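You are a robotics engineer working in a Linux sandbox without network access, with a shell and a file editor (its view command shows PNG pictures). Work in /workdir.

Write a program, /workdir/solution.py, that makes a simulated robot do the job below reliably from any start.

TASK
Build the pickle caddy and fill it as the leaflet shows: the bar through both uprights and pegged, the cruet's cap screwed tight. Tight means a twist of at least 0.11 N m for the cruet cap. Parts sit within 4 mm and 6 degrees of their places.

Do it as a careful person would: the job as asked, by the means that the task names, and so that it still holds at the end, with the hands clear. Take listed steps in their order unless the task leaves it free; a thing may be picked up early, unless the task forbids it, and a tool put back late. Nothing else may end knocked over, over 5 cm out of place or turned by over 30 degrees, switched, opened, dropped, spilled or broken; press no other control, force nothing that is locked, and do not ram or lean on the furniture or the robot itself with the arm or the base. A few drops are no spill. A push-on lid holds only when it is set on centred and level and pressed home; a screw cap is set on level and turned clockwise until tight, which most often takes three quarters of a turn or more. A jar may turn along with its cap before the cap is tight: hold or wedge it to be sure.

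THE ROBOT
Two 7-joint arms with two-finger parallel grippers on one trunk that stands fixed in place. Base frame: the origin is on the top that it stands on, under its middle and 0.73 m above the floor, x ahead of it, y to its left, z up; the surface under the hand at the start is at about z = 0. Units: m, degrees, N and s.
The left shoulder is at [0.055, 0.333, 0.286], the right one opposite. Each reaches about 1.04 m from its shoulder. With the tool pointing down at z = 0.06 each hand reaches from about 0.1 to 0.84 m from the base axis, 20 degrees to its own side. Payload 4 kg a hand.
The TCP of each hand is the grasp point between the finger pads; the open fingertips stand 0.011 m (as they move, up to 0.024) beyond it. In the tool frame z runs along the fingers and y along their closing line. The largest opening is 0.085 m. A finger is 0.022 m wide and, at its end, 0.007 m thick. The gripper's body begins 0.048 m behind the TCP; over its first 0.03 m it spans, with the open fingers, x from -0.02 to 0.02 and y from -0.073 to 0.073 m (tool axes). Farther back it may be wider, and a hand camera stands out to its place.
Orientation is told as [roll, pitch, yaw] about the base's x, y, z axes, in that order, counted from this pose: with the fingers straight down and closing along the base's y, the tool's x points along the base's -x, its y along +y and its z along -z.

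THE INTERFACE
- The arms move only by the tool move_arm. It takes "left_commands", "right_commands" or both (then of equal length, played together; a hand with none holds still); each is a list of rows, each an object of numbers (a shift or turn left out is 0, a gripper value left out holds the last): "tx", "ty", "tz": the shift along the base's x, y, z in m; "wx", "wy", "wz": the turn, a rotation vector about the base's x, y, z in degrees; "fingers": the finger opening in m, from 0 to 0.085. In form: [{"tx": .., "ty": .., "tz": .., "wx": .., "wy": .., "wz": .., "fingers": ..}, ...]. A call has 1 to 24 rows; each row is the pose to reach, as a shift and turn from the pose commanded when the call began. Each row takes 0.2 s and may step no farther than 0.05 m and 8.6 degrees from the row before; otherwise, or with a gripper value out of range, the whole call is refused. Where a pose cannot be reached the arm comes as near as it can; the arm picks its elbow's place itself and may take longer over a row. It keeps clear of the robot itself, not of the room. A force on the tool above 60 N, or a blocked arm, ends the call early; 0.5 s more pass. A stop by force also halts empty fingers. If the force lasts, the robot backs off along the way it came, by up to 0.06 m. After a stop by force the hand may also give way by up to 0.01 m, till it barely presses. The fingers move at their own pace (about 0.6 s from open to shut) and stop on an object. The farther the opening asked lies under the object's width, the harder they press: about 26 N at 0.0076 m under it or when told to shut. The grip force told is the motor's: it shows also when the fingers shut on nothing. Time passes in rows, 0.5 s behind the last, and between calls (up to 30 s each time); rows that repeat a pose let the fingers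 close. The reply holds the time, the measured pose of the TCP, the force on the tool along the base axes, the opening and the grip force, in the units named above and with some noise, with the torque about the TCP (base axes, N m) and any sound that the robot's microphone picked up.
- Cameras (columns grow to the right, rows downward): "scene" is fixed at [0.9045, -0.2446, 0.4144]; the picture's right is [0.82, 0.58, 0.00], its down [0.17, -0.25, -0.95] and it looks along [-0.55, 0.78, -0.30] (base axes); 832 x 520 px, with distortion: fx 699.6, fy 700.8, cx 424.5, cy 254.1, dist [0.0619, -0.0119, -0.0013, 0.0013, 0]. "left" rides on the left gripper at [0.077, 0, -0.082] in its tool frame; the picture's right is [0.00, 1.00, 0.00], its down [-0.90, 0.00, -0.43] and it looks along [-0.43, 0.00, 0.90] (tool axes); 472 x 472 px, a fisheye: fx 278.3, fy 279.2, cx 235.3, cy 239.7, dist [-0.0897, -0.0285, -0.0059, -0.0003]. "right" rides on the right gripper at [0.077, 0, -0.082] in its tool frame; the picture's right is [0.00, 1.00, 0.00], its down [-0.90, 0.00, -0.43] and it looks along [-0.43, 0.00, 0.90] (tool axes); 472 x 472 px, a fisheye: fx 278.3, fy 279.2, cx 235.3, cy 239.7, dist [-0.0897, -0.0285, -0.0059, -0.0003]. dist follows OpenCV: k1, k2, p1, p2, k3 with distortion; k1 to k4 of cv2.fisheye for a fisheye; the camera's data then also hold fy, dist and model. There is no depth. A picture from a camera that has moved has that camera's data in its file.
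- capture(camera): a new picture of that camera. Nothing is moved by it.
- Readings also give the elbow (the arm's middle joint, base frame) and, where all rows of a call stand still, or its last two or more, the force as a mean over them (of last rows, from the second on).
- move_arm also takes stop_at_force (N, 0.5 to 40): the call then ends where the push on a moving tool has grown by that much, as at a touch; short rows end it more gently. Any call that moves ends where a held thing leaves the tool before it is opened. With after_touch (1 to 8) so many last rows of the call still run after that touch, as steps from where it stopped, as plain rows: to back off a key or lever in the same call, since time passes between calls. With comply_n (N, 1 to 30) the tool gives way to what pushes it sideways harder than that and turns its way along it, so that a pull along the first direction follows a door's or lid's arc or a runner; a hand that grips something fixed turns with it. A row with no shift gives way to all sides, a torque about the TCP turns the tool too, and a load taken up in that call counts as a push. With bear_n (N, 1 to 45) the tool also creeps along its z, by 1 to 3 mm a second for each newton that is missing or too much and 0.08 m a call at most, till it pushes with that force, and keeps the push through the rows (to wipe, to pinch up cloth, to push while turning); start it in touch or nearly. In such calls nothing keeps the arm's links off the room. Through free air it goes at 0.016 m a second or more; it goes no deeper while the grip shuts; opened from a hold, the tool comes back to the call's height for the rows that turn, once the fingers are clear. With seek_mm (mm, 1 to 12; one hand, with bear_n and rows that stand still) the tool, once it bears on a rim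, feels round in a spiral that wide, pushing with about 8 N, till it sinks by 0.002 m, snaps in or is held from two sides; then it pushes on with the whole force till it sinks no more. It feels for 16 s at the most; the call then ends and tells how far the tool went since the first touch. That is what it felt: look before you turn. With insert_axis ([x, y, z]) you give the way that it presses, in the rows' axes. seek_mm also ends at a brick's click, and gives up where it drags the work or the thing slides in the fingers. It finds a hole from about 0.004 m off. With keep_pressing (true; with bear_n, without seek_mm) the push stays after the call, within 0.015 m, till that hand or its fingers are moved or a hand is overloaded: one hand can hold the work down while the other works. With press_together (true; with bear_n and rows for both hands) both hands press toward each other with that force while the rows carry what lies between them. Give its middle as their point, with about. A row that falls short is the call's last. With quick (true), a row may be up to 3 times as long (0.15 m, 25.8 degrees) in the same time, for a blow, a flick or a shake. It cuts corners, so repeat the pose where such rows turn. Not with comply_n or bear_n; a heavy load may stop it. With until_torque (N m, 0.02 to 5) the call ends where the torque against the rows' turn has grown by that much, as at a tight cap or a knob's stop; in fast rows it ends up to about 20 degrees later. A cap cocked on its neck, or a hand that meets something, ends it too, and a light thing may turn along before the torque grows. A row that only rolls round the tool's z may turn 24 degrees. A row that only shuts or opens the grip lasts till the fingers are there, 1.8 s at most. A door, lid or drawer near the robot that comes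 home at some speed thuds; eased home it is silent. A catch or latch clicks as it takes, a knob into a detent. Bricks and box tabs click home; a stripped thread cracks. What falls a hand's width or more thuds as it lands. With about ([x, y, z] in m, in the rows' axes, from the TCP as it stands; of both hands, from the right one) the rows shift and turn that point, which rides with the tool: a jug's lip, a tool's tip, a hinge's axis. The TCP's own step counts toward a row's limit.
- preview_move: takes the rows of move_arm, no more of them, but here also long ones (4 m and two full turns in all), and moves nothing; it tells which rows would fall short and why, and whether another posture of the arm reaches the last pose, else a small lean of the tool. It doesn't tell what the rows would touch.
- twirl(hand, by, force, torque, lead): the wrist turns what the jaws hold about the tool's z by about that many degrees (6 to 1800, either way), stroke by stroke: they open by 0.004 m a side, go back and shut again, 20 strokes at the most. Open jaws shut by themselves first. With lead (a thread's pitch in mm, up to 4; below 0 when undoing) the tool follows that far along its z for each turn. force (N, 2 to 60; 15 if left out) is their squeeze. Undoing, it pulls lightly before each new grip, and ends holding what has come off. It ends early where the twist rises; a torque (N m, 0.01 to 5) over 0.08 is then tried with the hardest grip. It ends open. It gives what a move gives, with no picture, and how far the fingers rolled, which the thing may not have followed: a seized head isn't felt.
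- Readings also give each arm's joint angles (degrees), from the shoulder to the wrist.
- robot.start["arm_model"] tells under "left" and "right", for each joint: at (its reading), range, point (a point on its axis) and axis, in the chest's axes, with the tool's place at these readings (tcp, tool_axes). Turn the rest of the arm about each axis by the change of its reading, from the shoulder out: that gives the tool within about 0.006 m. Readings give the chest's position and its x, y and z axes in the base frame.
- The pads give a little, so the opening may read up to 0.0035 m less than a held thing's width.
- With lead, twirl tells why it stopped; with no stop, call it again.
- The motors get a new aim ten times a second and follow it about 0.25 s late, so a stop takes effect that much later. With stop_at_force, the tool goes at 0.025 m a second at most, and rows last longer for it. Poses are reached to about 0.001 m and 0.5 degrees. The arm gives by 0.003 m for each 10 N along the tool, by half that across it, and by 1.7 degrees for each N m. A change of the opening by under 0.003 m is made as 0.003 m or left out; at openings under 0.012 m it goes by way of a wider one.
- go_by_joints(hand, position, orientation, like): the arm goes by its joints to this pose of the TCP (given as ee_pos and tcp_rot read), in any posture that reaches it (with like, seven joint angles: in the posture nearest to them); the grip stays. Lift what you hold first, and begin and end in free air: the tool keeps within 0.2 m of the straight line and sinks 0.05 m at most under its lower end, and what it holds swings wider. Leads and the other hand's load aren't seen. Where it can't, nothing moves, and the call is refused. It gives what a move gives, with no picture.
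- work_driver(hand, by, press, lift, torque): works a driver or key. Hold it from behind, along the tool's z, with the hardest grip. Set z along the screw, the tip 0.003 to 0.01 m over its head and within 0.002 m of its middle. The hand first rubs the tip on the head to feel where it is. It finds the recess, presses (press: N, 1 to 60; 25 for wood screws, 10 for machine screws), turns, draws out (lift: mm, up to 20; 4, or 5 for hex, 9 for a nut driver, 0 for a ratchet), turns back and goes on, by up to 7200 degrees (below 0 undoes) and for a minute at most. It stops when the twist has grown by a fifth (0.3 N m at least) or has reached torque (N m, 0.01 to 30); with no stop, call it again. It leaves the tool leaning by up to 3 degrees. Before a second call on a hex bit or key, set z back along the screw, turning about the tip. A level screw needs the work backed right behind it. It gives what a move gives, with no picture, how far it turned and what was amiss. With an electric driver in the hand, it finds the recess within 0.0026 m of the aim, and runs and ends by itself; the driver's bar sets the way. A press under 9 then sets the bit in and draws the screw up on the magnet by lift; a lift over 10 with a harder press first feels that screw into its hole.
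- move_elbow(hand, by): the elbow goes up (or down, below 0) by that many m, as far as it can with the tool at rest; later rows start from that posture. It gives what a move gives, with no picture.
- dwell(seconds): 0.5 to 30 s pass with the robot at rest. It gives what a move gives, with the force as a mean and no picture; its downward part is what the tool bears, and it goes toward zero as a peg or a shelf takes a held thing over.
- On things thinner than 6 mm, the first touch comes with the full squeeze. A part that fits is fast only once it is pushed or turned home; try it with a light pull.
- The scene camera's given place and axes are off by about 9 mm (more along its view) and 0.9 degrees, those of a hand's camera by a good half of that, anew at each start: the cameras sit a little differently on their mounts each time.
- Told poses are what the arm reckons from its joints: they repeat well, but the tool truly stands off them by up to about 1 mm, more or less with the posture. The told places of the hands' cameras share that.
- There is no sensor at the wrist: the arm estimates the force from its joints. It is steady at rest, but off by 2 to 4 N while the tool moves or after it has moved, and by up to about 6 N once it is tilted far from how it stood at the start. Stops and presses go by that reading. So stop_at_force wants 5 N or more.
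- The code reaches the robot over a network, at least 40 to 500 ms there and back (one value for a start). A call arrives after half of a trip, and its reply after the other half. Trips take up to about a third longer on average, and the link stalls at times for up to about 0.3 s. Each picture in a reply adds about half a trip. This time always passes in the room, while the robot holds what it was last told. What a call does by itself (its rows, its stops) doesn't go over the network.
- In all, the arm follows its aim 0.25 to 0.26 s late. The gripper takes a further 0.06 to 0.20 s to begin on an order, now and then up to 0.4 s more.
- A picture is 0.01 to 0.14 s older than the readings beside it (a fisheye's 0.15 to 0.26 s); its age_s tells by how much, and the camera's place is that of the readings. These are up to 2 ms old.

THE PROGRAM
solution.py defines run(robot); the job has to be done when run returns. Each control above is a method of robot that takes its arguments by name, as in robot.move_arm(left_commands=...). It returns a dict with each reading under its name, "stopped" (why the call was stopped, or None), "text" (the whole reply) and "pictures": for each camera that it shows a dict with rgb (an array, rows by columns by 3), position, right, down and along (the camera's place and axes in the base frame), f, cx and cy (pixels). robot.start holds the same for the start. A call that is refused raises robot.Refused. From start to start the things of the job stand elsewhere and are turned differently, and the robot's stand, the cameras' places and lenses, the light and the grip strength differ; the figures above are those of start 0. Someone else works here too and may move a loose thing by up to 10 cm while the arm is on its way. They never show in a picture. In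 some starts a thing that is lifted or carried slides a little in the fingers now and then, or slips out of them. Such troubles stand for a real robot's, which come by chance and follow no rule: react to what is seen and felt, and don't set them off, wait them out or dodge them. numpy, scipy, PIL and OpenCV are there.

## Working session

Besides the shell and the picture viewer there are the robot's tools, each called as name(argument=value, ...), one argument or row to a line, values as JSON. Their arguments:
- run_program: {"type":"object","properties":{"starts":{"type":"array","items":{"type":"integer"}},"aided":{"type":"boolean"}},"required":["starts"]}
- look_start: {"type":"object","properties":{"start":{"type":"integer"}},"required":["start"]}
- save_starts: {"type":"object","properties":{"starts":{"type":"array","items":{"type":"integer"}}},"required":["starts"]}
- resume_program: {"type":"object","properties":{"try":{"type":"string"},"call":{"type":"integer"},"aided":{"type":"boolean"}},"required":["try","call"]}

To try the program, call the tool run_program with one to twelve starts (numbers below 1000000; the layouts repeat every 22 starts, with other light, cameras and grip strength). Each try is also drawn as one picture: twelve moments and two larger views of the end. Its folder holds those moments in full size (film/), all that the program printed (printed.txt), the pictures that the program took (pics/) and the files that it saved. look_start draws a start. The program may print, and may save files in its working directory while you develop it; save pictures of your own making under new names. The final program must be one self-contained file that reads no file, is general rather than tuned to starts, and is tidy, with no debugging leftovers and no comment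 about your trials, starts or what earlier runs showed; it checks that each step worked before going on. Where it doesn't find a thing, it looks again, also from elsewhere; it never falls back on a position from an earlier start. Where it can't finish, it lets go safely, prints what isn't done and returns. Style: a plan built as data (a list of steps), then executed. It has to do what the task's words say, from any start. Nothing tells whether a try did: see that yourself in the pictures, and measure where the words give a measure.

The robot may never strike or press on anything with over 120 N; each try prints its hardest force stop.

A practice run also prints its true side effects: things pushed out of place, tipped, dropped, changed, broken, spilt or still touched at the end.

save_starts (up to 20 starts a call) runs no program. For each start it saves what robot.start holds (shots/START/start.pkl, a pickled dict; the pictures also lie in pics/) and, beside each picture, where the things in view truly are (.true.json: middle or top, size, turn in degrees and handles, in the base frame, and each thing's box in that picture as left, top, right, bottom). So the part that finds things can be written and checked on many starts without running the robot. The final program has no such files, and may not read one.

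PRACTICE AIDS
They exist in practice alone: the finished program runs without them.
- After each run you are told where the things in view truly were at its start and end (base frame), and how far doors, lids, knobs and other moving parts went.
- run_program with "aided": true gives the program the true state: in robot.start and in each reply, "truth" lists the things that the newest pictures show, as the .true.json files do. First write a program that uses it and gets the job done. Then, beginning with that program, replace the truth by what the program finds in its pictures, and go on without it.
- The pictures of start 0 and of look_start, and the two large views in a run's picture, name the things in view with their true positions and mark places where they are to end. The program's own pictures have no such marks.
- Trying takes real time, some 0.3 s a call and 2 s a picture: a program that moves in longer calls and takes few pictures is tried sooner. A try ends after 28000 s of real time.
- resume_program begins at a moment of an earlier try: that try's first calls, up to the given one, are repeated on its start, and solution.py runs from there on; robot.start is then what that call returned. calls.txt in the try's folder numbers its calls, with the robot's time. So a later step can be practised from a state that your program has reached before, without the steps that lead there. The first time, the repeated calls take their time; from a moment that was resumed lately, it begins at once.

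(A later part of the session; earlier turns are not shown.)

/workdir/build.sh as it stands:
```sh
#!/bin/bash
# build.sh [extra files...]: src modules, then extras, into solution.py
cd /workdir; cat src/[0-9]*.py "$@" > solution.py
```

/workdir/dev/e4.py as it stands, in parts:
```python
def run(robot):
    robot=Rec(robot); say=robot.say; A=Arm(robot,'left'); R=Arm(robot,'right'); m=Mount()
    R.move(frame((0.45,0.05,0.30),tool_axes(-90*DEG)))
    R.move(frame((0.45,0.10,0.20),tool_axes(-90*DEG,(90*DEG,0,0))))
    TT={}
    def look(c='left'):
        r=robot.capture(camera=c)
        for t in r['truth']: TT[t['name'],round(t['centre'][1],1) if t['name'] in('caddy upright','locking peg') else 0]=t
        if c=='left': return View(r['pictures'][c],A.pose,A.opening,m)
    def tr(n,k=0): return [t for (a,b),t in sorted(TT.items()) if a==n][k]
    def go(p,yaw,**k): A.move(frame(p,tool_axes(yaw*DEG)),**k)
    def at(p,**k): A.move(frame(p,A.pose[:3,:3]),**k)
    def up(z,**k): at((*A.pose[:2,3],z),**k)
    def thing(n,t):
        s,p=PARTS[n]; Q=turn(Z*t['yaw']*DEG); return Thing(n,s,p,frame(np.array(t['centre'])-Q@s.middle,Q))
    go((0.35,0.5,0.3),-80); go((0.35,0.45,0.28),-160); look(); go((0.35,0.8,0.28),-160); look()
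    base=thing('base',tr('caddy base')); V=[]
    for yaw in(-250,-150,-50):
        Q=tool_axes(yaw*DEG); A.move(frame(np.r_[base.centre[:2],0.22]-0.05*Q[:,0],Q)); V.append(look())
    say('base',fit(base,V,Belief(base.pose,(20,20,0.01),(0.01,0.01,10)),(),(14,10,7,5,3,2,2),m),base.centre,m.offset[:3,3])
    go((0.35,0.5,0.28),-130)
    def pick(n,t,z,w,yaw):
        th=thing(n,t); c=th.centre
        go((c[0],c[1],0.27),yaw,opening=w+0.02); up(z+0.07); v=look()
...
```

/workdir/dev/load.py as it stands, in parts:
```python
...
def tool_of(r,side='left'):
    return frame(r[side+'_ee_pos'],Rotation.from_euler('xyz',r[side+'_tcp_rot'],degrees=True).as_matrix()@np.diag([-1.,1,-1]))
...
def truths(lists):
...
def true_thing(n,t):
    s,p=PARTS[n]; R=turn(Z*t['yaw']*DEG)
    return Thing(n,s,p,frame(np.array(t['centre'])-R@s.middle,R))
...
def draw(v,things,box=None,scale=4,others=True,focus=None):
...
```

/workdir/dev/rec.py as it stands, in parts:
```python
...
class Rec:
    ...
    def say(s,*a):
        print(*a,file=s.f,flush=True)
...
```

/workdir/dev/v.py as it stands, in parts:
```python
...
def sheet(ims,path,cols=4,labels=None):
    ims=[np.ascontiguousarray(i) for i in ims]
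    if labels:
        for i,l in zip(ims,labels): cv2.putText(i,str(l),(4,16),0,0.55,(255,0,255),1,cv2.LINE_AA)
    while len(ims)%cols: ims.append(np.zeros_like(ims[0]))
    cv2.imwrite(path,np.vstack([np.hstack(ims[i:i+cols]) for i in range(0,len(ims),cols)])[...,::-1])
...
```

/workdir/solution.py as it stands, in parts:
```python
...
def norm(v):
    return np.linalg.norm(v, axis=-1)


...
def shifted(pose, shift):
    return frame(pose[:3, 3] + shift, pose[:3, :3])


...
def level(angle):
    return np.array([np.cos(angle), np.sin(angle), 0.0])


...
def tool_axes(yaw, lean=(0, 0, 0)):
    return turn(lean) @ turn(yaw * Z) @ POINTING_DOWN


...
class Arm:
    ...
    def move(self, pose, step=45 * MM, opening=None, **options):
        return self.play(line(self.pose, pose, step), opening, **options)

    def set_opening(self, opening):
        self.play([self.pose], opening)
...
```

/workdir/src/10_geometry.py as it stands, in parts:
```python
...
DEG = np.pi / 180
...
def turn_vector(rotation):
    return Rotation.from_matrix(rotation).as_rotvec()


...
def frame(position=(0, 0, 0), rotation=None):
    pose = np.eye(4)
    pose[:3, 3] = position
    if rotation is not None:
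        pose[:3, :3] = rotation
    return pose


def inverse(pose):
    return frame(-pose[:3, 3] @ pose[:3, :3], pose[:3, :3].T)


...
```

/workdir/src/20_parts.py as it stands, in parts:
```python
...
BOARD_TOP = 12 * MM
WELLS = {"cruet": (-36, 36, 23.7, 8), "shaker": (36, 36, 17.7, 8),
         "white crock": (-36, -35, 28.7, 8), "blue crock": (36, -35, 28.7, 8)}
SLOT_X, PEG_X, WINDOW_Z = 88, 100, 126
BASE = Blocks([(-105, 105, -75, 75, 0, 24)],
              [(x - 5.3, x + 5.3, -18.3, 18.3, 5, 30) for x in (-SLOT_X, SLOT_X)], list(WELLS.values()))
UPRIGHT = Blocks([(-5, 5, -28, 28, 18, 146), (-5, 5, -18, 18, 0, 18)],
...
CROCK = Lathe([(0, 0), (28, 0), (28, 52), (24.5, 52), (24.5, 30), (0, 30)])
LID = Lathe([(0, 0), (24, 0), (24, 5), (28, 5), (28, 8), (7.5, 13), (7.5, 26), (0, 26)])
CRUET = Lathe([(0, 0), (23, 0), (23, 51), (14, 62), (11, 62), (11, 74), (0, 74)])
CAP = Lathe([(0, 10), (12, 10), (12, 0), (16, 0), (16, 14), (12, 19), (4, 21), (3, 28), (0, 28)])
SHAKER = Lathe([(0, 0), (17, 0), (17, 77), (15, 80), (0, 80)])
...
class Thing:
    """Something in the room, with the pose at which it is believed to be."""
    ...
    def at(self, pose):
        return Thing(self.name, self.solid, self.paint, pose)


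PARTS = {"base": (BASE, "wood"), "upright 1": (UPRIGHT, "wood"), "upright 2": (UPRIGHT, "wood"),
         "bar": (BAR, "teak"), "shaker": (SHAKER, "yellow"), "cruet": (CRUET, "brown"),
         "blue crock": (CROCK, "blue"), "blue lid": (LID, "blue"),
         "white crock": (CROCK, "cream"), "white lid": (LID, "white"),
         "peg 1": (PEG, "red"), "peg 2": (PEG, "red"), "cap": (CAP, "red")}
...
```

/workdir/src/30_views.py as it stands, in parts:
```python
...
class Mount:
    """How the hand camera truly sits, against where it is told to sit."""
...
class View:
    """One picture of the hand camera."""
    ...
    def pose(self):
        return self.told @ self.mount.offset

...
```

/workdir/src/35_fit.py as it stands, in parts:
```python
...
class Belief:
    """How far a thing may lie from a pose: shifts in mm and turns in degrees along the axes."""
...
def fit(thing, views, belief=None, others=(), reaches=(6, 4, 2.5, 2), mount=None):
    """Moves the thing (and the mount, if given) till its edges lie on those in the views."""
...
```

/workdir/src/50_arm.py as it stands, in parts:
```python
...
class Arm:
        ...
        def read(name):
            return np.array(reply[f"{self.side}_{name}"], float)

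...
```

run_program(
  starts=[8],
  aided=true,
)

```text
start 8: the program ran to its end; ended at 105 s after 71 calls; force stops 0; side effects: none; picture: runs/008_start8/film.png
truly, at the start (base frame, m): caddy base middle [0.445, 0.618, 0.024], turned -10.0 degrees; white pickle crock middle [0.323, 0.482, 0.038], turned 90.0 degrees; blue pickle crock middle [0.321, 0.826, 0.038], turned -56.0 degrees; soy cruet middle [0.354, 0.395, 0.049], turned 3.0 degrees; chilli shaker middle [0.478, 0.753, 0.052], turned -178.0 degrees; caddy upright middle [0.438, 0.467, 0.085], turned 90.0 degrees; locking peg middle [0.468, 0.377, 0.038], turned 90.0 degrees; caddy upright middle [0.436, 0.867, 0.085], turned 90.0 degrees; locking peg middle [0.466, 0.957, 0.038], turned 90.0 degrees; carrying bar middle [0.257, 0.667, 0.02], turned 90.0 degrees; white crock lid middle [0.439, 0.291, 0.02], turned 26.0 degrees; blue crock lid middle [0.262, 0.967, 0.025], turned -76.0 degrees; cruet cap middle [0.236, 0.445, 0.026], turned 40.0 degrees; pickle caddy leaflet middle [0.094, 0.634, 0.133], turned 92.0 degrees; teal t-shirt middle [0.328, -0.09, 0.022], its own corners (two of the hem, then the upper outer ends) [[0.379, -0.067, 0.003], [0.324, -0.096, 0.002], [0.296, -0.028, 0.001], [0.372, -0.205, 0.002]], the middle of its top edge [0.283, -0.125, 0.002], 22% lying open; black board middle [0.367, 0.667, 0.015], turned 90.0 degrees
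truly, at the end (base frame, m): caddy base middle [0.445, 0.618, 0.024], turned -10.0 degrees; white pickle crock middle [0.323, 0.482, 0.038], turned 90.0 degrees; blue pickle crock middle [0.321, 0.826, 0.038], turned -56.0 degrees; soy cruet middle [0.416, 0.661, 0.055], turned -1.0 degrees; chilli shaker middle [0.478, 0.753, 0.052], turned -178.0 degrees; caddy upright middle [0.438, 0.467, 0.085], turned 90.0 degrees; locking peg middle [0.468, 0.377, 0.038], turned 90.0 degrees; caddy upright middle [0.436, 0.867, 0.085], turned 90.0 degrees; locking peg middle [0.466, 0.957, 0.038], turned 90.0 degrees; carrying bar middle [0.257, 0.667, 0.02], turned 90.0 degrees; white crock lid middle [0.439, 0.291, 0.02], turned 26.0 degrees; blue crock lid middle [0.262, 0.967, 0.025], turned -76.0 degrees; cruet cap middle [0.236, 0.445, 0.026], turned 40.0 degrees; teal t-shirt middle [0.328, -0.09, 0.022], its own corners (two of the hem, then the upper outer ends) [[0.379, -0.067, 0.003], [0.324, -0.096, 0.002], [0.296, -0.028, 0.001], [0.372, -0.205, 0.002]], the middle of its top edge [0.283, -0.125, 0.002], 22% lying open; black board middle [0.367, 0.667, 0.015], turned 90.0 degrees; pickle caddy leaflet middle [0.094, 0.634, 0.133], turned 92.0 degrees
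```

```bash
cd /workdir && cut -c1-260 runs/008_start8/log.txt | sed -n 16,200p
```

```text
  #15 move 4  t30 [354.9, 394.7, 270.2] [-0.1, -0.4, -160.1] F [-1.6, 0.1, 0.0] T [-0.05, -0.02, -0.06] op66.3 g0 [-17, 2, -4, 111, 0, 66, -7] 
  #16 move 3  t32 [354.1, 395.7, 135.8] [-0.2, -0.3, -160.0] F [0.3, 1.5, 1.0] T [-0.27, 0.15, 0.08] op66.3 g0 [-18, 15, -6, 126, 3, 38, -10] 
  #17 capt 0 
cruet fit 0.6266512675778457 [-6.96450080e-01 -4.65892041e-01 -1.84976308e-04]
  #18 move 2  t33 [353.7, 393.9, 66.3] [-0.2, -0.3, -160.0] F [0.5, -1.2, 3.6] T [0.21, 0.22, 0.04] op66.3 g0 [-16, 25, -4, 131, 5, 23, -13] 
  #19 move 1  t34 [353.6, 393.9, 66.4] [-0.1, -0.3, -160.0] F [-0.8, -0.8, 3.0] T [0.16, 0.02, 0.02] op45.6 g25 [-16, 25, -4, 131, 5, 23, -13] 
  #20 capt 0 
cruet gripped 0.49401092693289494 [ 0.01665627 -1.10378402 -0.01083251] [-0.33238958  0.37604688 17.41236675]
  #21 move 3  t36 [353.8, 394.5, 95.8] [-0.2, -0.3, -160.0] F [-1.1, -0.8, -1.9] T [0.11, -0.11, 0.01] op45.6 g25 [-17, 20, -5, 129, 4, 29, -12] 
  #22 move 7  t38 [353.9, 394.6, 300.5] [-0.2, -0.3, -160.0] F [-1.6, -0.4, -0.9] T [0.06, -0.13, -0.07] op45.6 g24 [-18, 0, -6, 107, 0, 72, -7] 
  #23 move 8  t41 [415.2, 658.6, 300.2] [-0.1, -0.2, -100.2] F [-0.2, -0.1, 0.9] T [0.0, 0.02, -0.01] op45.6 g25 [-34, 24, 13, 76, -5, 79, -32] 
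  #24 move 7  t43 [415.1, 660.0, 95.8] [-0.1, 0.4, -100.2] F [-1.7, -2.3, 0.7] T [0.19, -0.15, 0.12] op45.6 g24 [-36, 37, 10, 96, -8, 46, -29] 
  #25 capt 0 
cruet hover 0.49 0.79 held moved [-1.83 -0.23  1.74] tilt 1.5954805834540469 host [ 0.09 -0.06  0.  ]
  #26 move 1  t44 [415.5, 661.4, 94.7] [-0.2, -1.0, -100.2] F [-0.4, 0.0, 0.2] T [-0.1, -0.05, 0.03] op45.6 g24 [-37, 38, 9, 94, -8, 48, -29] 
  #27 capt 0 
cruet hover 0.5 0.73 held moved [-0.18  0.33  0.14] tilt 0.5879659065769446 host [0.74 0.89 0.  ]
  #28 move 1  t45 [415.5, 663.9, 95.6] [-0.1, -2.1, -100.2] F [-0.1, -0.4, -1.3] T [-0.04, 0.11, 0.03] op45.6 g24 [-38, 38, 9, 93, -9, 50, -28] 
  #29 move 13 {'stop_at_force': 7} t47 [415.6, 662.8, 89.1] [-0.1, -2.2, -100.2] F [-1.1, -1.6, 1.9] T [0.04, -0.01, 0.21] op45.6 g25 [-38, 39, 9, 93, -9, 49, -28] ["stopped in row 6 (left hand): the force on the tool changed by as much as was asked; the comma
cruet foot z [-0.45611061 -1.00590648 12.91071409]
  #30 move 1  t48 [415.7, 663.1, 89.5] [0.0, -1.7, -100.2] F [-1.1, -1.2, -0.8] T [0.19, -0.02, 0.13] op53.8 g0 [-37, 39, 9, 94, -9, 49, -28] 
  #31 capt 0 
  #32 move 5  t50 [415.6, 663.8, 299.2] [-0.1, -1.7, -100.2] F [1.3, -1.5, -0.1] T [0.27, 0.3, 0.05] op53.8 g0 [-36, 26, 12, 74, -6, 81, -31] 
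  #33 move 8  t52 [236.4, 445.4, 269.1] [-0.1, 0.1, -160.1] F [-0.3, 0.8, 1.5] T [-0.07, 0.13, 0.01] op53.8 g0 [-30, -11, 2, 123, 0, 67, 12] 
  #34 move 4  t55 [236.4, 444.9, 112.0] [0.0, 0.0, -159.9] F [-0.7, -0.2, 1.2] T [0.03, -0.07, 0.18] op53.8 g0 [-30, 9, 3, 143, -1, 27, 14] 
  #35 capt 0 
cap fit 0.7415475286675177 [-5.52301630e-01 -1.42720974e+00 -6.02020238e-05]
  #36 move 2  t57 [236.0, 445.1, 86.0] [0.0, -0.2, -159.9] F [-0.7, 1.0, 1.1] T [-0.19, -0.03, 0.17] op53.8 g0 [-68, 20, -43, 144, 36, 24, -27] ['left hand out of reach, approached as far as the arm can: row 1 (row 1: joint 4 at its end (1 is at the shoulder);
  #37 move 1  t58 [236.0, 445.1, 86.0] [0.0, -0.2, -159.9] F [-0.7, 1.0, 1.2] T [-0.19, -0.06, 0.14] op22.6 g0 [-68, 20, -43, 144, 36, 24, -27] 
  #38 capt 0 
cap gripped 0.721109718353223 [-0.00660092  0.46632681 -0.09374691] [-0.67967292  0.80419679 60.09654574]
  #39 move 2  t61 [238.3, 446.3, 71.6] [0.3, -0.6, -159.8] F [-1.3, -0.6, 2.8] T [0.02, -0.11, -0.04] op22.6 g0 [-85, 54, -85, 144, 69, 59, -72] 
  #40 move 8  t63 [235.3, 444.9, 299.8] [0.2, 0.0, -159.9] F [-0.3, -0.7, -1.0] T [0.08, -0.04, -0.18] op22.6 g0 [-107, 43, -127, 117, 32, 91, -47] 
  #41 move 7  t66 [450.2, 250.8, 329.7] [-0.2, 0.0, -180.0] F [0.4, -0.7, 0.5] T [0.2, 0.15, -0.1] op22.6 g0 [-37, 33, -83, 86, 33, 89, -45] 
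  #42 move 3  t67 [450.9, 129.6, 271.0] [0.1, 0.0, -179.9] F [-1.1, 0.2, 1.3] T [-0.13, -0.1, -0.04] op22.6 g0 [-14, 38, -74, 87, 37, 82, -61] 
  #43 capt 0 
  #44 move 1  t69 [450.7, 129.5, 298.8] [0.0, -0.1, -179.9] F [-1.1, -0.7, 0.3] T [0.07, -0.13, -0.01] op22.6 g0 [-14, 36, -74, 83, 35, 85, -59] 
  #45 capt 0 
  #46 move 2  t70 [450.2, 128.7, 360.5] [0.2, 0.0, -179.9] F [0.6, -1.7, -0.6] T [0.25, 0.07, -0.18] op22.6 g0 [-13, 34, -76, 74, 33, 95, -56] 
  #47 capt 0 
  #48 move 4  t72 [450.1, 300.7, 359.1] [-0.1, 0.0, -179.9] F [1.6, -1.6, 1.2] T [0.33, 0.13, -0.07] op22.6 g0 [-45, 32, -87, 83, 33, 94, -38] 
  #49 move 15  t76 [415.2, 659.0, 299.9] [-0.1, 0.1, -60.2] F [-1.0, -0.5, 1.2] T [0.08, -0.12, 0.08] op22.6 g0 [-72, 33, -53, 74, 26, 84, -98] 
  #50 move 4  t78 [414.7, 660.0, 189.9] [0.2, -0.4, -60.2] F [-1.6, -1.8, 0.5] T [0.18, -0.25, -0.08] op22.6 g0 [-72, 39, -50, 87, 31, 67, -103] 
  #51 capt 0 
cap hover 0.05 0.46 held moved [ 0.75 -0.01  0.07] tilt 0.2855157347617982 host [-0.75  0.79 -0.  ]
  #52 move 1  t79 [414.0, 659.7, 186.5] [-0.3, -0.4, -60.1] F [-1.9, -2.2, 0.9] T [0.23, -0.25, -0.02] op22.6 g0 [-72, 39, -50, 87, 31, 67, -103] 
  #53 capt 0 
cap hover 0.07 0.52 held moved [-0.78  0.84 -0.05] tilt 0.32311953582623787 host [ 0.43 -0.25 -0.  ]
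  #54 move 1  t80 [412.8, 660.1, 185.6] [0.2, 0.1, -60.2] F [-1.5, -0.9, 2.0] T [0.14, -0.22, -0.08] op22.6 g0 [-72, 39, -50, 88, 32, 66, -103] 
  #55 move 11 {'stop_at_force': 7} t82 [413.6, 659.4, 164.4] [-0.2, -0.2, -60.2] F [-0.8, -1.9, 2.0] T [0.18, -0.06, 0.08] op22.6 g0 [-71, 40, -48, 90, 32, 64, -104] 
cap foot z [ 0.1873013 -0.5446669 -6.624593 ]
  #56 capt 0 
  #57 dwel 0 {'seconds': 0.5} t84 [413.6, 659.5, 164.8] [-0.1, -0.2, -60.2] F [-0.8, -1.9, 1.8] T [0.21, -0.06, 0.11] op22.6 g0 [-71, 40, -48, 90, 32, 64, -104] 
stroke 0
  #58 move 7 {'bear_n': 15, 'until_torque': 0.2} t86 [413.5, 659.9, 139.8] [-0.2, -0.3, -100.1] F [1.1, -0.1, 1.2] T [0.01, 0.15, 0.17] op22.6 g0 [-74, 45, -54, 91, 40, 64, -70] 
  #59 move 7 {'bear_n': 15, 'until_torque': 0.2} t88 [413.2, 659.2, 115.7] [-0.2, -0.5, -140.2] F [1.3, 0.0, 2.0] T [-0.01, 0.18, 0.12] op22.6 g0 [-76, 51, -60, 93, 48, 65, -36] 
  #60 move 7 {'bear_n': 15, 'until_torque': 0.2} t90 [415.6, 660.2, 103.1] [-0.4, 0.1, 179.5] F [0.4, -0.8, 15.3] T [-0.11, 0.08, 0.1] op23.0 g2 [-78, 55, -65, 94, 54, 67, 0] 
  #61 capt 0 
  #62 move 1  t91 [415.2, 660.2, 102.5] [-0.3, 0.1, 179.4] F [-0.3, 0.6, 0.3] T [-0.02, 0.03, 0.1] op42.1 g0 [-78, 55, -65, 94, 54, 67, 0] 
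  #63 move 16  t95 [413.1, 659.3, 95.3] [-0.1, -0.8, -59.6] F [-0.3, -1.2, 0.8] T [0.09, 0.05, -0.08] op42.1 g0 [-66, 43, -37, 94, 31, 52, -103] 
  #64 move 1  t96 [413.5, 660.4, 100.1] [0.2, -0.6, -59.6] F [-0.8, -0.4, 9.0] T [-0.1, -0.06, -0.13] op29.3 g22 [-66, 43, -38, 94, 31, 52, -103] 
stroke 1
  #65 move 7 {'bear_n': 15, 'until_torque': 0.2} t100 [416.0, 661.7, 100.3] [0.2, 0.2, -99.6] F [-2.6, 0.7, 14.8] T [-0.06, -0.22, -0.13] op28.9 g20 [-70, 46, -45, 94, 38, 56, -69] 
  #66 move 7 {'bear_n': 15, 'until_torque': 0.2} t101 [416.3, 661.7, 103.5] [0.0, 0.1, -125.1] F [-1.0, -0.5, 6.0] T [0.05, 0.03, -0.02] op22.2 g11 [-72, 47, -50, 93, 42, 58, -46] ['stopped in row 4 (left hand): the torque grew by the amount asked; the command
  #67 capt 0 
  #68 move 1  t103 [416.3, 661.8, 103.4] [0.0, 0.1, -125.1] F [-0.3, -0.6, 1.5] T [0.15, 0.02, -0.08] op40.2 g0 [-72, 47, -50, 93, 42, 58, -46] 
  #69 capt 0 
  #70 move 5  t105 [415.8, 661.1, 296.7] [0.0, 0.1, -125.1] F [-1.2, 0.3, 0.7] T [-0.08, -0.14, -0.08] op40.2 g0 [-74, 36, -59, 74, 30, 85, -36] 
  #71 capt 0 
```

```bash
cd /workdir && cat >> dev/load.py <<'E'
def calls(run):
    f=open(glob.glob(f'/workdir/runs/{run}*/calls.pkl')[0],'rb'); out=[]
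    while True:
        try: out.append(pickle.load(f))
        except Exception: return out
def run_views(run,m=None,cam='left'):
    m=m or Mount(); V={}; last=None
    for i,(n,kw,r) in enumerate(calls(run)):
        if isinstance(r,str): continue
        if 'left_ee_pos' in r: last=r
        if n=='capture' and kw['camera']==cam:
            V[i]=View(r['pictures'][cam],tool_of(last,cam),last[cam+'_opening'],m); V[i].truth=r.get('truth')
    return V,m
E
cat > /tmp/a.py <<'E'
exec(open('/workdir/dev/load.py').read())
V,m=run_views('008'); print(list(V))
T=truths([v.truth for v in list(V.values())[:5]])
k=list(V); base=true_thing('base',T['base'])
print(fit(base,[V[i] for i in k[2:5]],Belief(base.pose,(20,20,0.01),(0.01,0.01,10)),(),(14,10,7,5,3,2,2),m),base.centre,m.offset[:3,3]*1000,turn_vector(m.offset[:3,:3])/DEG)
c=true_thing('cruet',T['cruet']); fit(c,[V[17]],Belief(c.pose,(3,3,0.01),(0.01,0.01,2)))
g=inverse(V[20].tool)@c.pose
ims=[draw(V[17],[c],160,4),draw(V[20],[c],160,4),draw(V[25],[c.at(V[25].tool@g),base],160,4)]
cap=true_thing('cap',T['cap'])
ims+=[draw(V[35],[cap],80,8),draw(V[38],[cap],80,8),draw(V[31],[c.at(base.pose@frame((-.036,.036,.006))),base],160,4)]
sheet(ims,'/workdir/pics/a.png',3)
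E
python3 /tmp/a.py
```

```text
[5, 7, 9, 11, 13, 17, 20, 25, 27, 31, 35, 38, 51, 53, 56, 61, 67, 69, 71]
0.727931310968819 [0.44425724 0.61780168 0.02399996] [-0.47354359  5.62412343 -7.0579211 ] [ 0.58726418  0.12211654 -0.11104118]
```

View /workdir/pics/a.png

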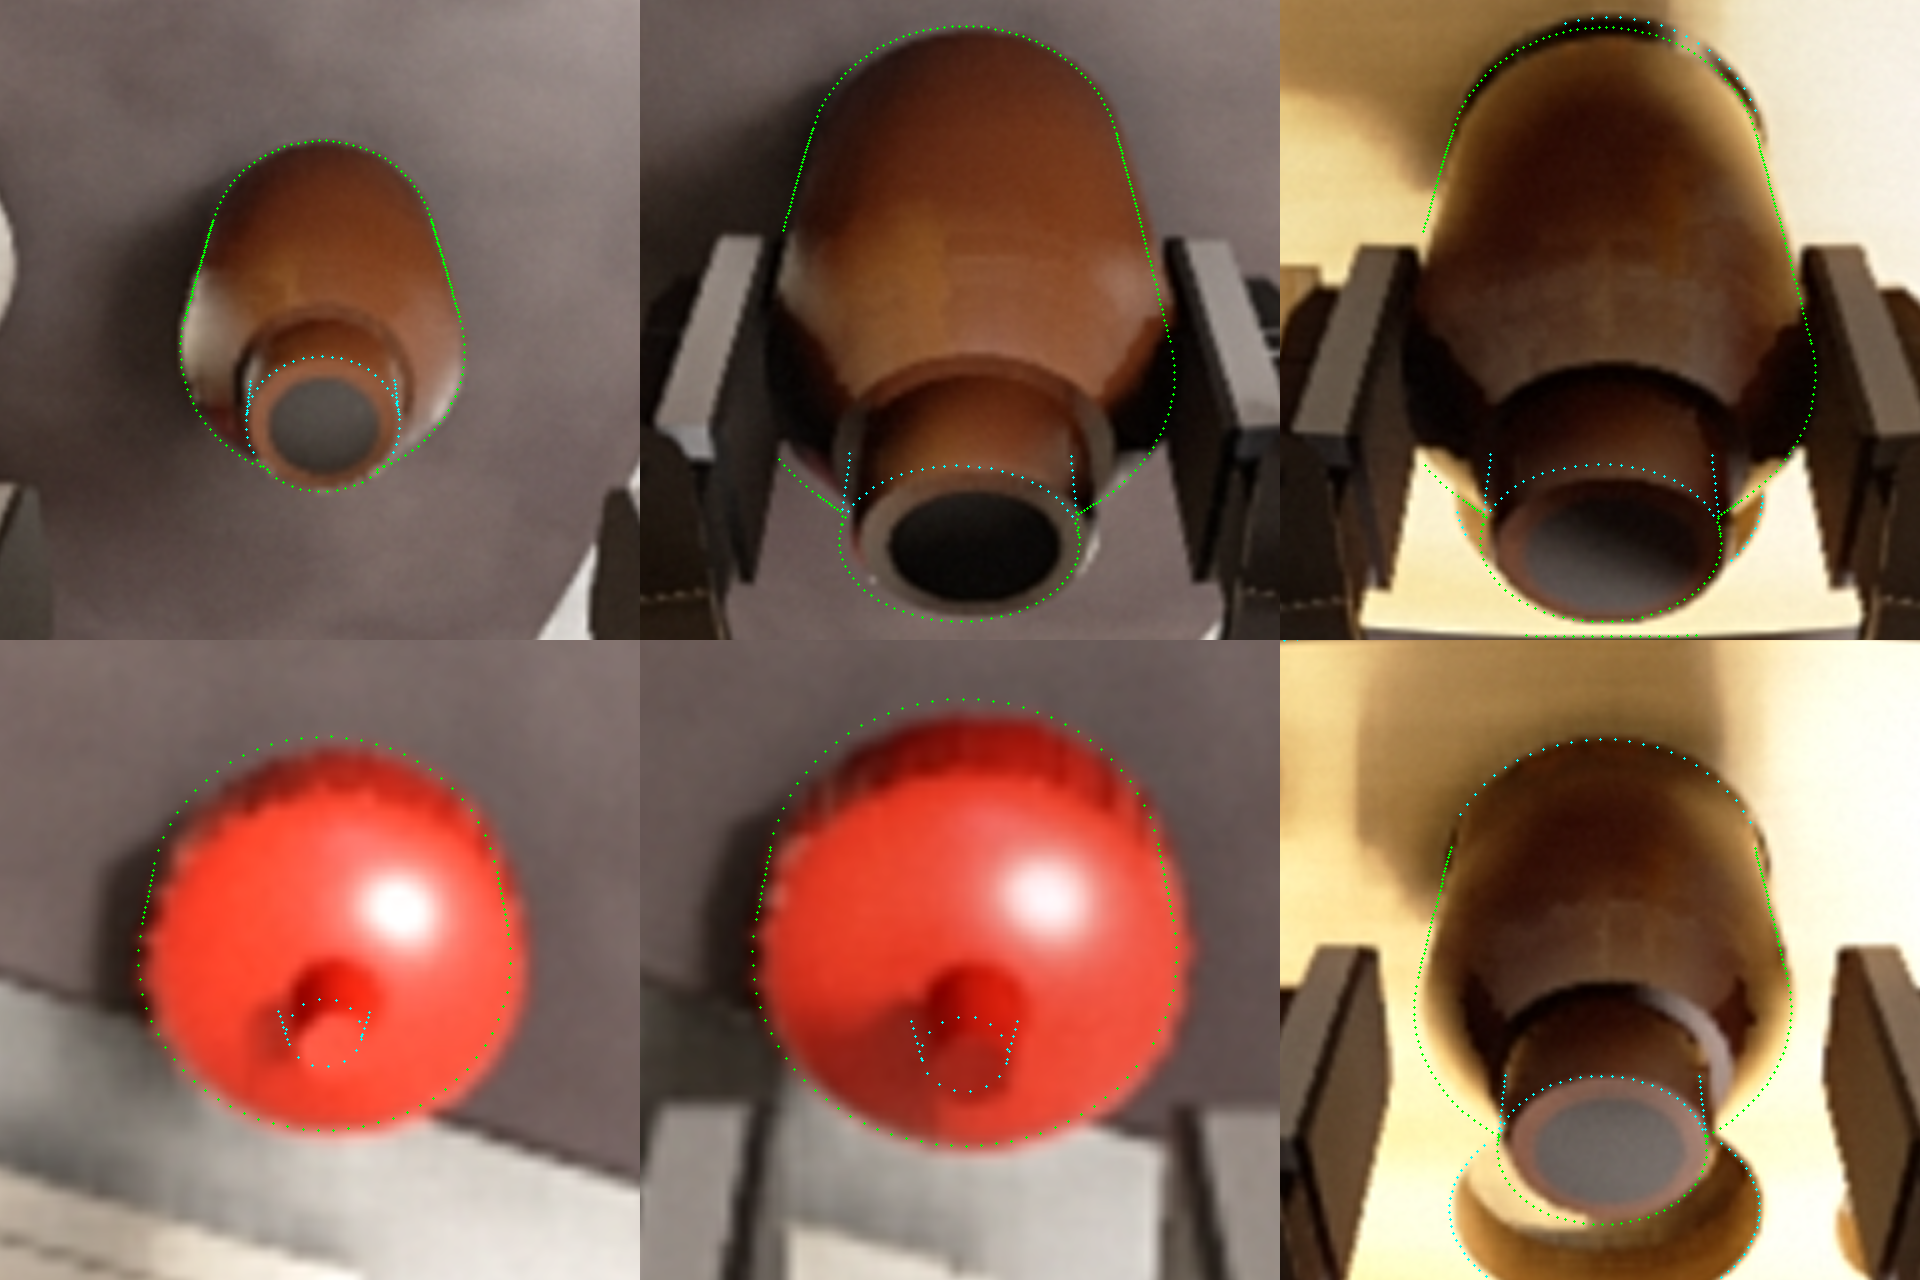

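```bash
cd /workdir && cat > /tmp/a.py <<'E'
exec(open('/workdir/dev/load.py').read())
d=pickle.load(open('/workdir/runs/006_start8/log.pkl','rb'))
ims=[]
for n,full,z in (('cruet','soy cruet',0.066),('shaker','chilli shaker',0.088),('white crock','white pickle crock',0.064),('blue lid','blue crock lid',0.052)):
    L=[l for l in d if l['tag'].startswith(full) and l['cam']=='right']
    for l in L[-1:] if n!='blue lid' else L[1:]:
        v=View(l['pic'],tool_of(l['read'],'right'),0.085,Mount()); tl=tool_of(l['read'])
        t=Thing(n,*PARTS[n],frame(tl[:3,3]-Z*(z-0.012)))
        hand=View(l['pic'],tl,l['read']['left_opening'],Mount()).hand
        print(n,fit(t,[v],Belief(t.pose,(9,9,9),(2,2,2)),hand,(20,14,10,7,5,3,2,2)))
        ims.append(draw(v,[t],160,4))
sheet(ims,'/workdir/pics/a.png',3)
E
python3 /tmp/a.py
```

```text
cruet 0.6506865738402065
shaker 0.5773839387010898
white crock 0.4495892788160796
blue lid 0.44743483774505605
blue lid 0.24425203265400972
```

View /workdir/pics/a.png

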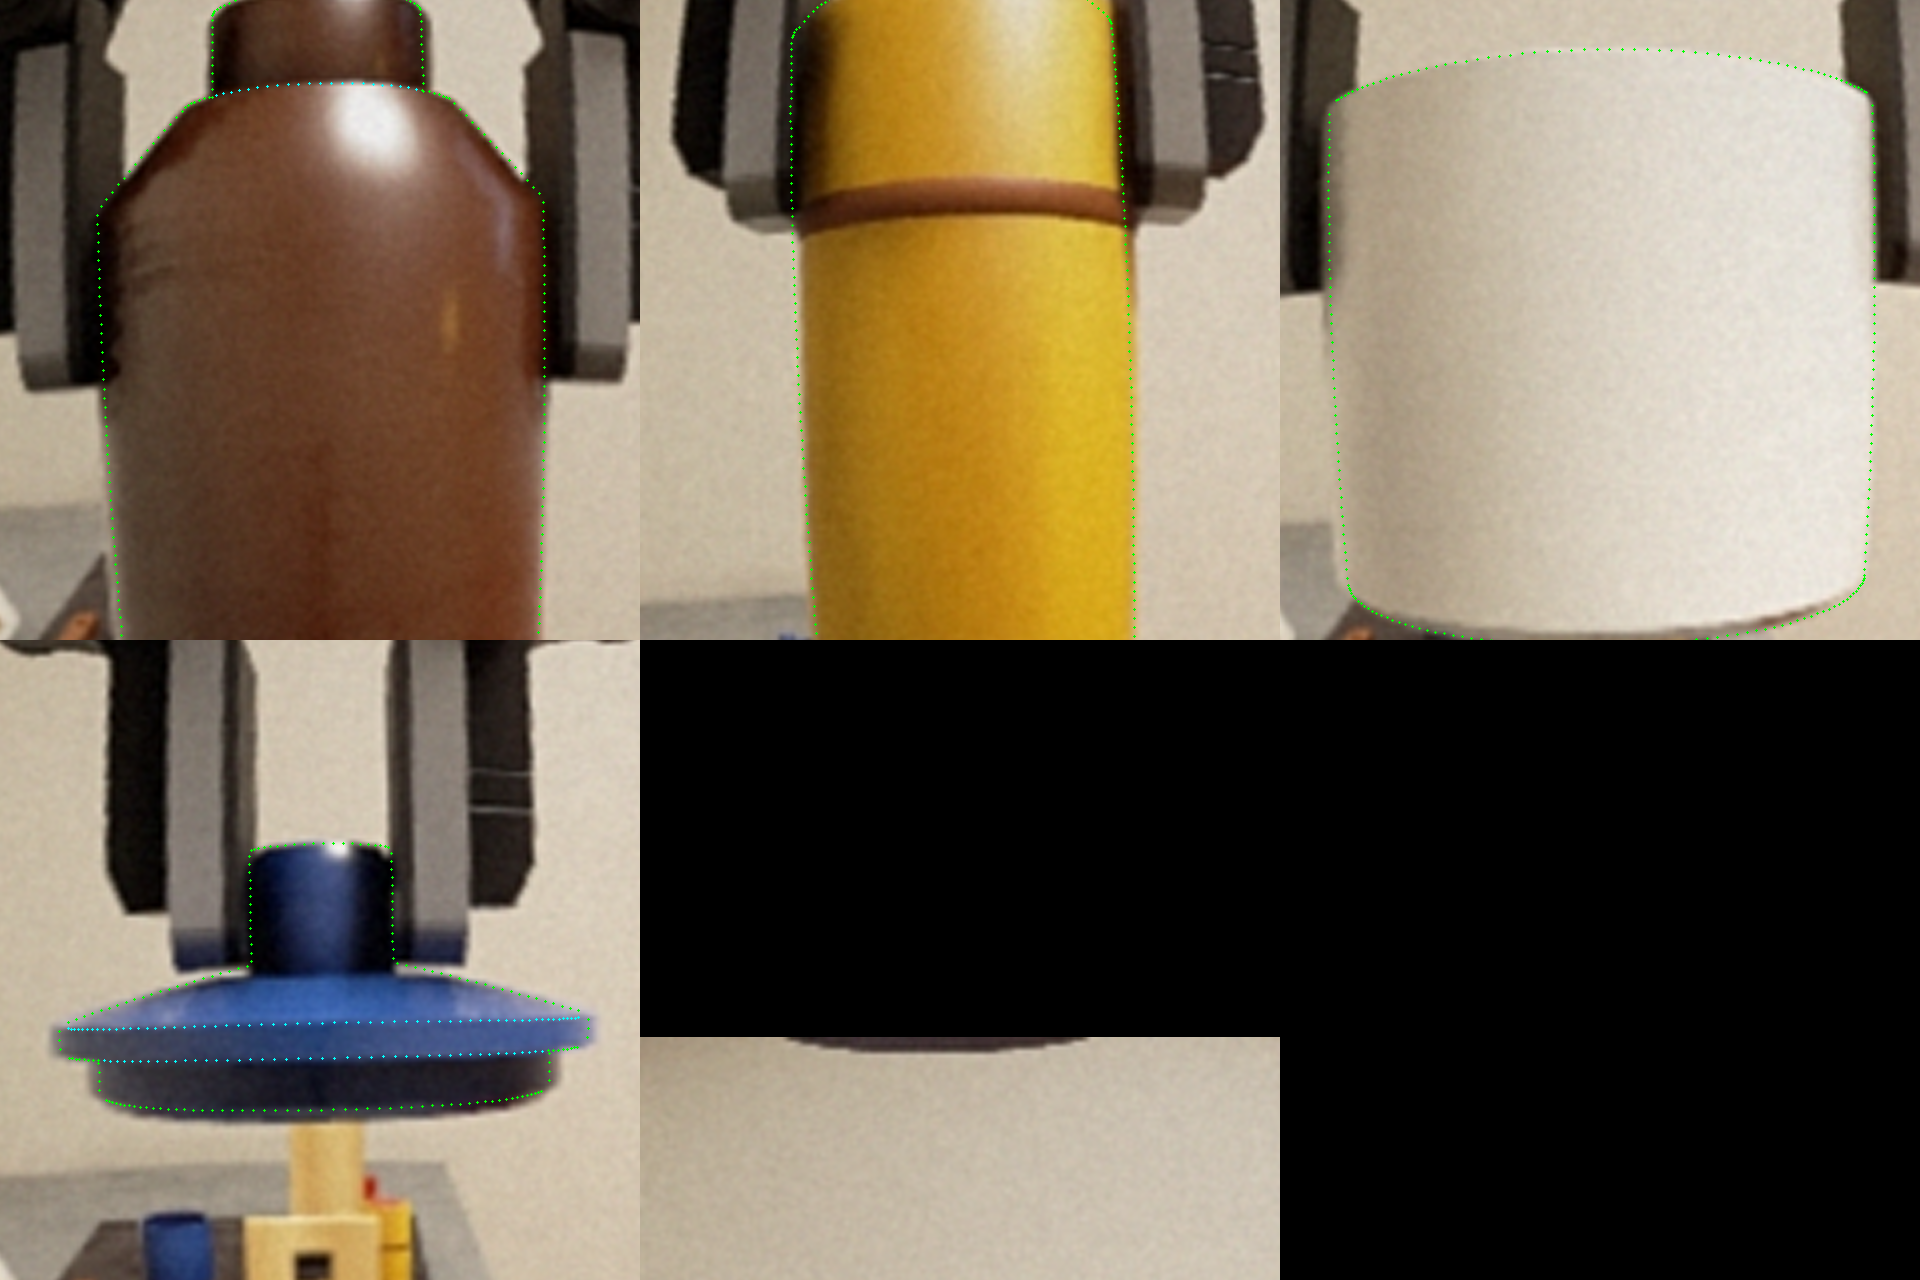

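```bash
cd /workdir && python3 - <<'E'
s=open('src/20_parts.py').read()
s=s.replace("23.7, 8)","23.7, 6)").replace("17.7, 8)","17.7, 6)").replace("28.7, 8)","28.7, 6)").replace("18.3, 5, 30","18.3, 6, 30")
s=s.replace("(11, 62), (11, 74), (0, 74)]","(10.6, 62), (10.6, 74), (8, 74), (8, 73), (0, 73)]")
s=s.replace("[(0, 10), (12, 10), (12, 0), (16, 0), (16, 14), (12, 19), (4, 21), (3, 28), (0, 28)]","[(0, 12), (12, 12), (12, 0), (16, 0), (16, 14), (14, 17), (9, 19), (3.5, 20), (2.5, 28), (0, 28)]")
s=s.replace("[(0, 0), (24, 0), (24, 5), (28, 5), (28, 8), (7.5, 13), (7.5, 26), (0, 26)]","[(0, 0), (24.5, 0), (24.5, 5), (28, 5), (28, 8), (14, 12), (7.8, 12), (7.8, 26), (0, 26)]")
open('src/20_parts.py','w').write(s)
s=open('dev/e4.py').read()
head=s[:s.index("    go((0.35,0.5,0.3),-80)")]
head=head.replace("    R.move(frame((0.45,0.05,0.30),tool_axes(-90*DEG)))\n    R.move(frame((0.45,0.10,0.20),tool_axes(-90*DEG,(90*DEG,0,0))))\n","")
open('dev/ehead.py','w').write(head)
E
cat > dev/e5.py <<'E'
    go((0.36,0.45,0.28),-160); look()
    cap=thing('cap',tr('cruet cap')); c=cap.centre
    Q=tool_axes(-147*DEG,np.cross(Z,level(33*DEG))*20*DEG)
    say('wrist',norm(c-0.309*Q[:,2]-(0.06,0.33,0.286)))
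    g=frame(c+Z*0.000-Q[:,2]*0.011,Q)
    A.move(shifted(g,-Q[:,2]*0.07),opening=0.05); look(); A.move(g); A.set_opening(0.024); look()
    A.move(shifted(g,Z*0.1)); look()
    p=frame((0.36,0.39,g[2,3]),Q); A.move(shifted(p,Z*0.1)); A.move(shifted(p,Z*0.01)); A.move(p,step=0.004); A.set_opening(0.05)
    cap.pose=A.pose@inverse(g)@cap.pose
    up(0.12); c=cap.centre; go((c[0],c[1],0.11),-160); v1=look(); go((c[0],c[1],0.11),-70); v2=look(); go((c[0],c[1],0.07),-160); look()
    go((c[0],c[1],0.036),-160); look(); A.set_opening(0.024); look()
    up(0.3); look()
    go((0.45,0.25,0.33),-180); go((0.45,0.13,0.27),-180); look('right'); up(0.30); look('right'); up(0.36); look('right'); go((0.45,0.3,0.33),-180)
    t=tr('soy cruet')['centre']; go((t[0],t[1],0.3),-60); up(0.14); look(); up(0.125); look()
E
cat dev/ehead.py dev/e5.py > /tmp/e.py; ./build.sh dev/rec.py /tmp/e.py; python3 -c "exec(open('solution.py').read())"
```

```text
(no output)
```

resume_program(
  try="008_start8",
  call=32,
  aided=true,
)

```text
start 8: the program ran to its end; ended at 91 s after 39 calls; force stops 0; side effects: caddy cap is still touched; picture: runs/009_start8/film.png
truly, at the start (base frame, m): caddy base middle [0.445, 0.618, 0.024], turned -10.0 degrees; white pickle crock middle [0.323, 0.482, 0.038], turned 90.0 degrees; blue pickle crock middle [0.321, 0.826, 0.038], turned -56.0 degrees; soy cruet middle [0.354, 0.395, 0.049], turned 3.0 degrees; chilli shaker middle [0.478, 0.753, 0.052], turned -178.0 degrees; caddy upright middle [0.438, 0.467, 0.085], turned 90.0 degrees; locking peg middle [0.468, 0.377, 0.038], turned 90.0 degrees; caddy upright middle [0.436, 0.867, 0.085], turned 90.0 degrees; locking peg middle [0.466, 0.957, 0.038], turned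 90.0 degrees; carrying bar middle [0.257, 0.667, 0.02], turned 90.0 degrees; white crock lid middle [0.439, 0.291, 0.02], turned 26.0 degrees; blue crock lid middle [0.262, 0.967, 0.025], turned -76.0 degrees; cruet cap middle [0.236, 0.445, 0.026], turned 40.0 degrees; pickle caddy leaflet middle [0.094, 0.634, 0.133], turned 92.0 degrees; teal t-shirt middle [0.328, -0.09, 0.022], its own corners (two of the hem, then the upper outer ends) [[0.379, -0.067, 0.003], [0.324, -0.096, 0.002], [0.296, -0.028, 0.001], [0.372, -0.205, 0.002]], the middle of its top edge [0.283, -0.125, 0.002], 22% lying open; black board middle [0.367, 0.667, 0.015], turned 90.0 degrees
truly, at the end (base frame, m): caddy base middle [0.445, 0.618, 0.024], turned -10.0 degrees; white pickle crock middle [0.323, 0.482, 0.038], turned 90.0 degrees; blue pickle crock middle [0.321, 0.826, 0.038], turned -56.0 degrees; soy cruet middle [0.416, 0.661, 0.055], turned 68.0 degrees; chilli shaker middle [0.478, 0.753, 0.052], turned -178.0 degrees; caddy upright middle [0.437, 0.475, 0.085], turned 90.0 degrees; locking peg middle [0.468, 0.377, 0.038], turned 90.0 degrees; caddy upright middle [0.436, 0.867, 0.085], turned 90.0 degrees; locking peg middle [0.466, 0.957, 0.038], turned 90.0 degrees; carrying bar middle [0.257, 0.667, 0.02], turned 90.0 degrees; white crock lid middle [0.439, 0.291, 0.02], turned 26.0 degrees; cruet cap middle [0.416, 0.66, 0.115], turned 137.0 degrees; black board middle [0.367, 0.667, 0.015], turned 90.0 degrees; teal t-shirt middle [0.328, -0.09, 0.022], its own corners (two of the hem, then the upper outer ends) [[0.379, -0.067, 0.003], [0.324, -0.096, 0.002], [0.296, -0.028, 0.001], [0.372, -0.205, 0.002]], the middle of its top edge [0.283, -0.125, 0.002],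 22% lying open; pickle caddy leaflet middle [0.094, 0.634, 0.133], turned 92.0 degrees
```

```bash
cd /workdir && cut -c1-200 runs/009_start8/log.txt | grep -v capt | cut -c1-175; cat > /tmp/a.py <<'E'
exec(open('/workdir/dev/load.py').read())
C=calls('009'); ims=[];lab=[]
for i,(n,kw,r) in enumerate(C):
    if n=='capture' and i>12: ims.append(r['pictures'][kw['camera']]['rgb'].copy()); lab.append(i)
sheet(ims,'/workdir/pics/a.png',4,lab)
E
python3 /tmp/a.py
```

```text
  #1 move 8  t52 [360.2, 450.1, 279.7] [-0.1, 0.1, -159.7] F [-0.5, 1.3, 0.4] T [-0.14, 0.09, -0.01] op53.8 g0 [-24, 4, -3, 107, 0, 68, 1] 
wrist 0.3173801955628781
  #3 move 5  t54 [259.2, 460.5, 102.1] [0.0, -20.4, -147.1] F [-1.4, -2.3, -0.2] T [0.18, -0.29, 0.01] op49.9 g0 [-32, 26, 1, 123, 0, 50, 1] 
  #5 move 2  t56 [239.1, 446.7, 37.3] [0.0, -19.9, -147.1] F [-0.5, -0.4, -0.5] T [-0.09, -0.06, 0.11] op49.9 g0 [-32, 34, 1, 130, 0, 34, 1] 
  #6 move 1  t58 [239.9, 447.2, 37.7] [0.0, -19.9, -147.1] F [-1.2, 0.1, 1.3] T [-0.26, -0.23, 0.11] op31.6 g25 [-32, 34, 1, 130, 0, 34, 1] 
  #8 move 3  t59 [238.7, 446.5, 135.9] [0.0, -19.9, -147.1] F [0.9, -0.1, -1.7] T [-0.1, 0.25, -0.17] op31.6 g24 [-32, 18, 1, 125, 0, 55, 0] 
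  #10 move 3  t60 [360.4, 389.4, 135.8] [0.2, -19.9, -146.8] F [-1.2, -0.3, 1.9] T [-0.14, -0.24, -0.11] op31.6 g24 [-18, 27, -2, 110, -5, 61, -13] 
  #11 move 2  t61 [360.7, 391.8, 48.7] [-0.1, -19.0, -147.2] F [1.5, 0.7, 5.2] T [0.37, -0.45, -0.01] op31.6 g24 [-18, 37, -2, 114, -5, 46, -11] 
  #12 move 4  t63 [365.7, 391.8, 43.0] [-0.7, -16.7, -146.6] F [2.2, 0.1, 21.4] T [1.53, -1.56, -0.2] op31.6 g24 [-17, 37, -1, 115, -5, 43, -13] 
  #13 move 1  t64 [365.7, 391.1, 42.9] [-0.5, -16.6, -146.8] F [1.8, 0.0, 20.9] T [1.52, -1.56, -0.21] op49.9 g0 [-17, 37, -1, 116, -5, 42, -13] 
  #14 move 2  t65 [358.6, 388.9, 111.0] [0.1, -20.8, -146.9] F [1.5, 0.0, -1.3] T [-0.08, 0.22, -0.27] op49.9 g0 [-19, 30, -3, 111, -5, 58, -13] 
  #15 move 4  t66 [362.5, 388.7, 110.7] [0.1, -0.1, -160.0] F [-1.9, -1.2, -0.1] T [0.19, -0.23, 0.01] op49.5 g0 [-14, 19, -4, 127, 2, 33, -11] 
  #17 move 12  t69 [364.2, 390.4, 109.7] [-0.1, -0.3, -70.1] F [-0.8, 0.3, 1.8] T [-0.03, -0.02, 0.03] op49.5 g0 [4, 19, 20, 128, -12, 33, -84] 
  #19 move 12  t72 [362.5, 389.8, 69.8] [0.0, -0.1, -159.8] F [-1.6, -1.5, 1.3] T [0.22, -0.02, 0.05] op49.5 g0 [-15, 25, -5, 130, 5, 24, -14] 
  #21 move 1  t73 [362.9, 389.5, 36.2] [0.0, 0.2, -159.9] F [-1.1, -0.3, 2.6] T [0.07, -0.06, 0.05] op49.5 g0 [-13, 31, -3, 132, 6, 16, -15] 
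  #23 move 1  t75 [362.9, 389.5, 36.4] [-0.1, 0.3, -159.9] F [-0.7, 0.1, 2.3] T [0.0, 0.01, 0.03] op31.6 g25 [-13, 31, -3, 132, 6, 16, -15] 
  #25 move 6  t77 [363.2, 389.8, 300.5] [0.0, 0.3, -159.8] F [-1.0, -1.8, -1.0] T [0.1, -0.16, -0.12] op31.6 g25 [-20, 1, -9, 106, 0, 71, -9] 
  #27 move 4  t79 [449.8, 249.7, 329.7] [-0.1, -0.2, 179.9] F [-1.4, 0.7, 1.1] T [-0.14, -0.11, -0.02] op31.6 g24 [-3, 13, -19, 87, 4, 79, -16] 
  #28 move 3  t80 [449.6, 129.9, 269.7] [0.2, 0.1, 179.8] F [-1.3, 0.3, 1.9] T [-0.19, -0.16, -0.11] op31.6 g24 [11, 21, -22, 89, 8, 71, -34] 
  #30 move 1  t81 [449.7, 129.6, 300.3] [0.3, 0.2, 179.9] F [-0.1, -1.5, -0.8] T [0.17, 0.0, -0.07] op31.6 g24 [11, 19, -22, 85, 7, 76, -34] 
  #32 move 2  t82 [449.9, 130.1, 359.8] [0.3, 0.2, 179.9] F [-0.4, -2.9, -0.5] T [0.39, 0.02, -0.17] op31.6 g24 [11, 18, -22, 75, 6, 86, -33] 
  #34 move 4  t84 [450.6, 299.1, 329.2] [0.0, 0.1, 179.8] F [-0.4, 0.4, 1.1] T [-0.07, -0.16, 0.04] op31.6 g24 [-8, 12, -15, 89, 3, 79, -7] 
  #35 move 16  t88 [415.4, 660.9, 299.9] [-0.3, -0.1, -59.9] F [-0.5, -1.2, 2.1] T [0.09, -0.17, 0.02] op31.6 g23 [-33, 25, 15, 75, -6, 80, -71] 
  #36 move 4  t90 [416.1, 661.0, 140.4] [-0.1, -0.1, -59.9] F [-0.2, -0.5, 1.4] T [0.06, 0.07, 0.03] op31.6 g23 [-35, 33, 12, 92, -8, 54, -69] 
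  #38 move 1  t91 [415.1, 661.3, 125.2] [-0.2, -0.1, -60.0] F [-0.6, -0.5, -0.2] T [0.15, -0.1, 0.07] op31.6 g24 [-35, 35, 12, 94, -8, 52, -69] 
```

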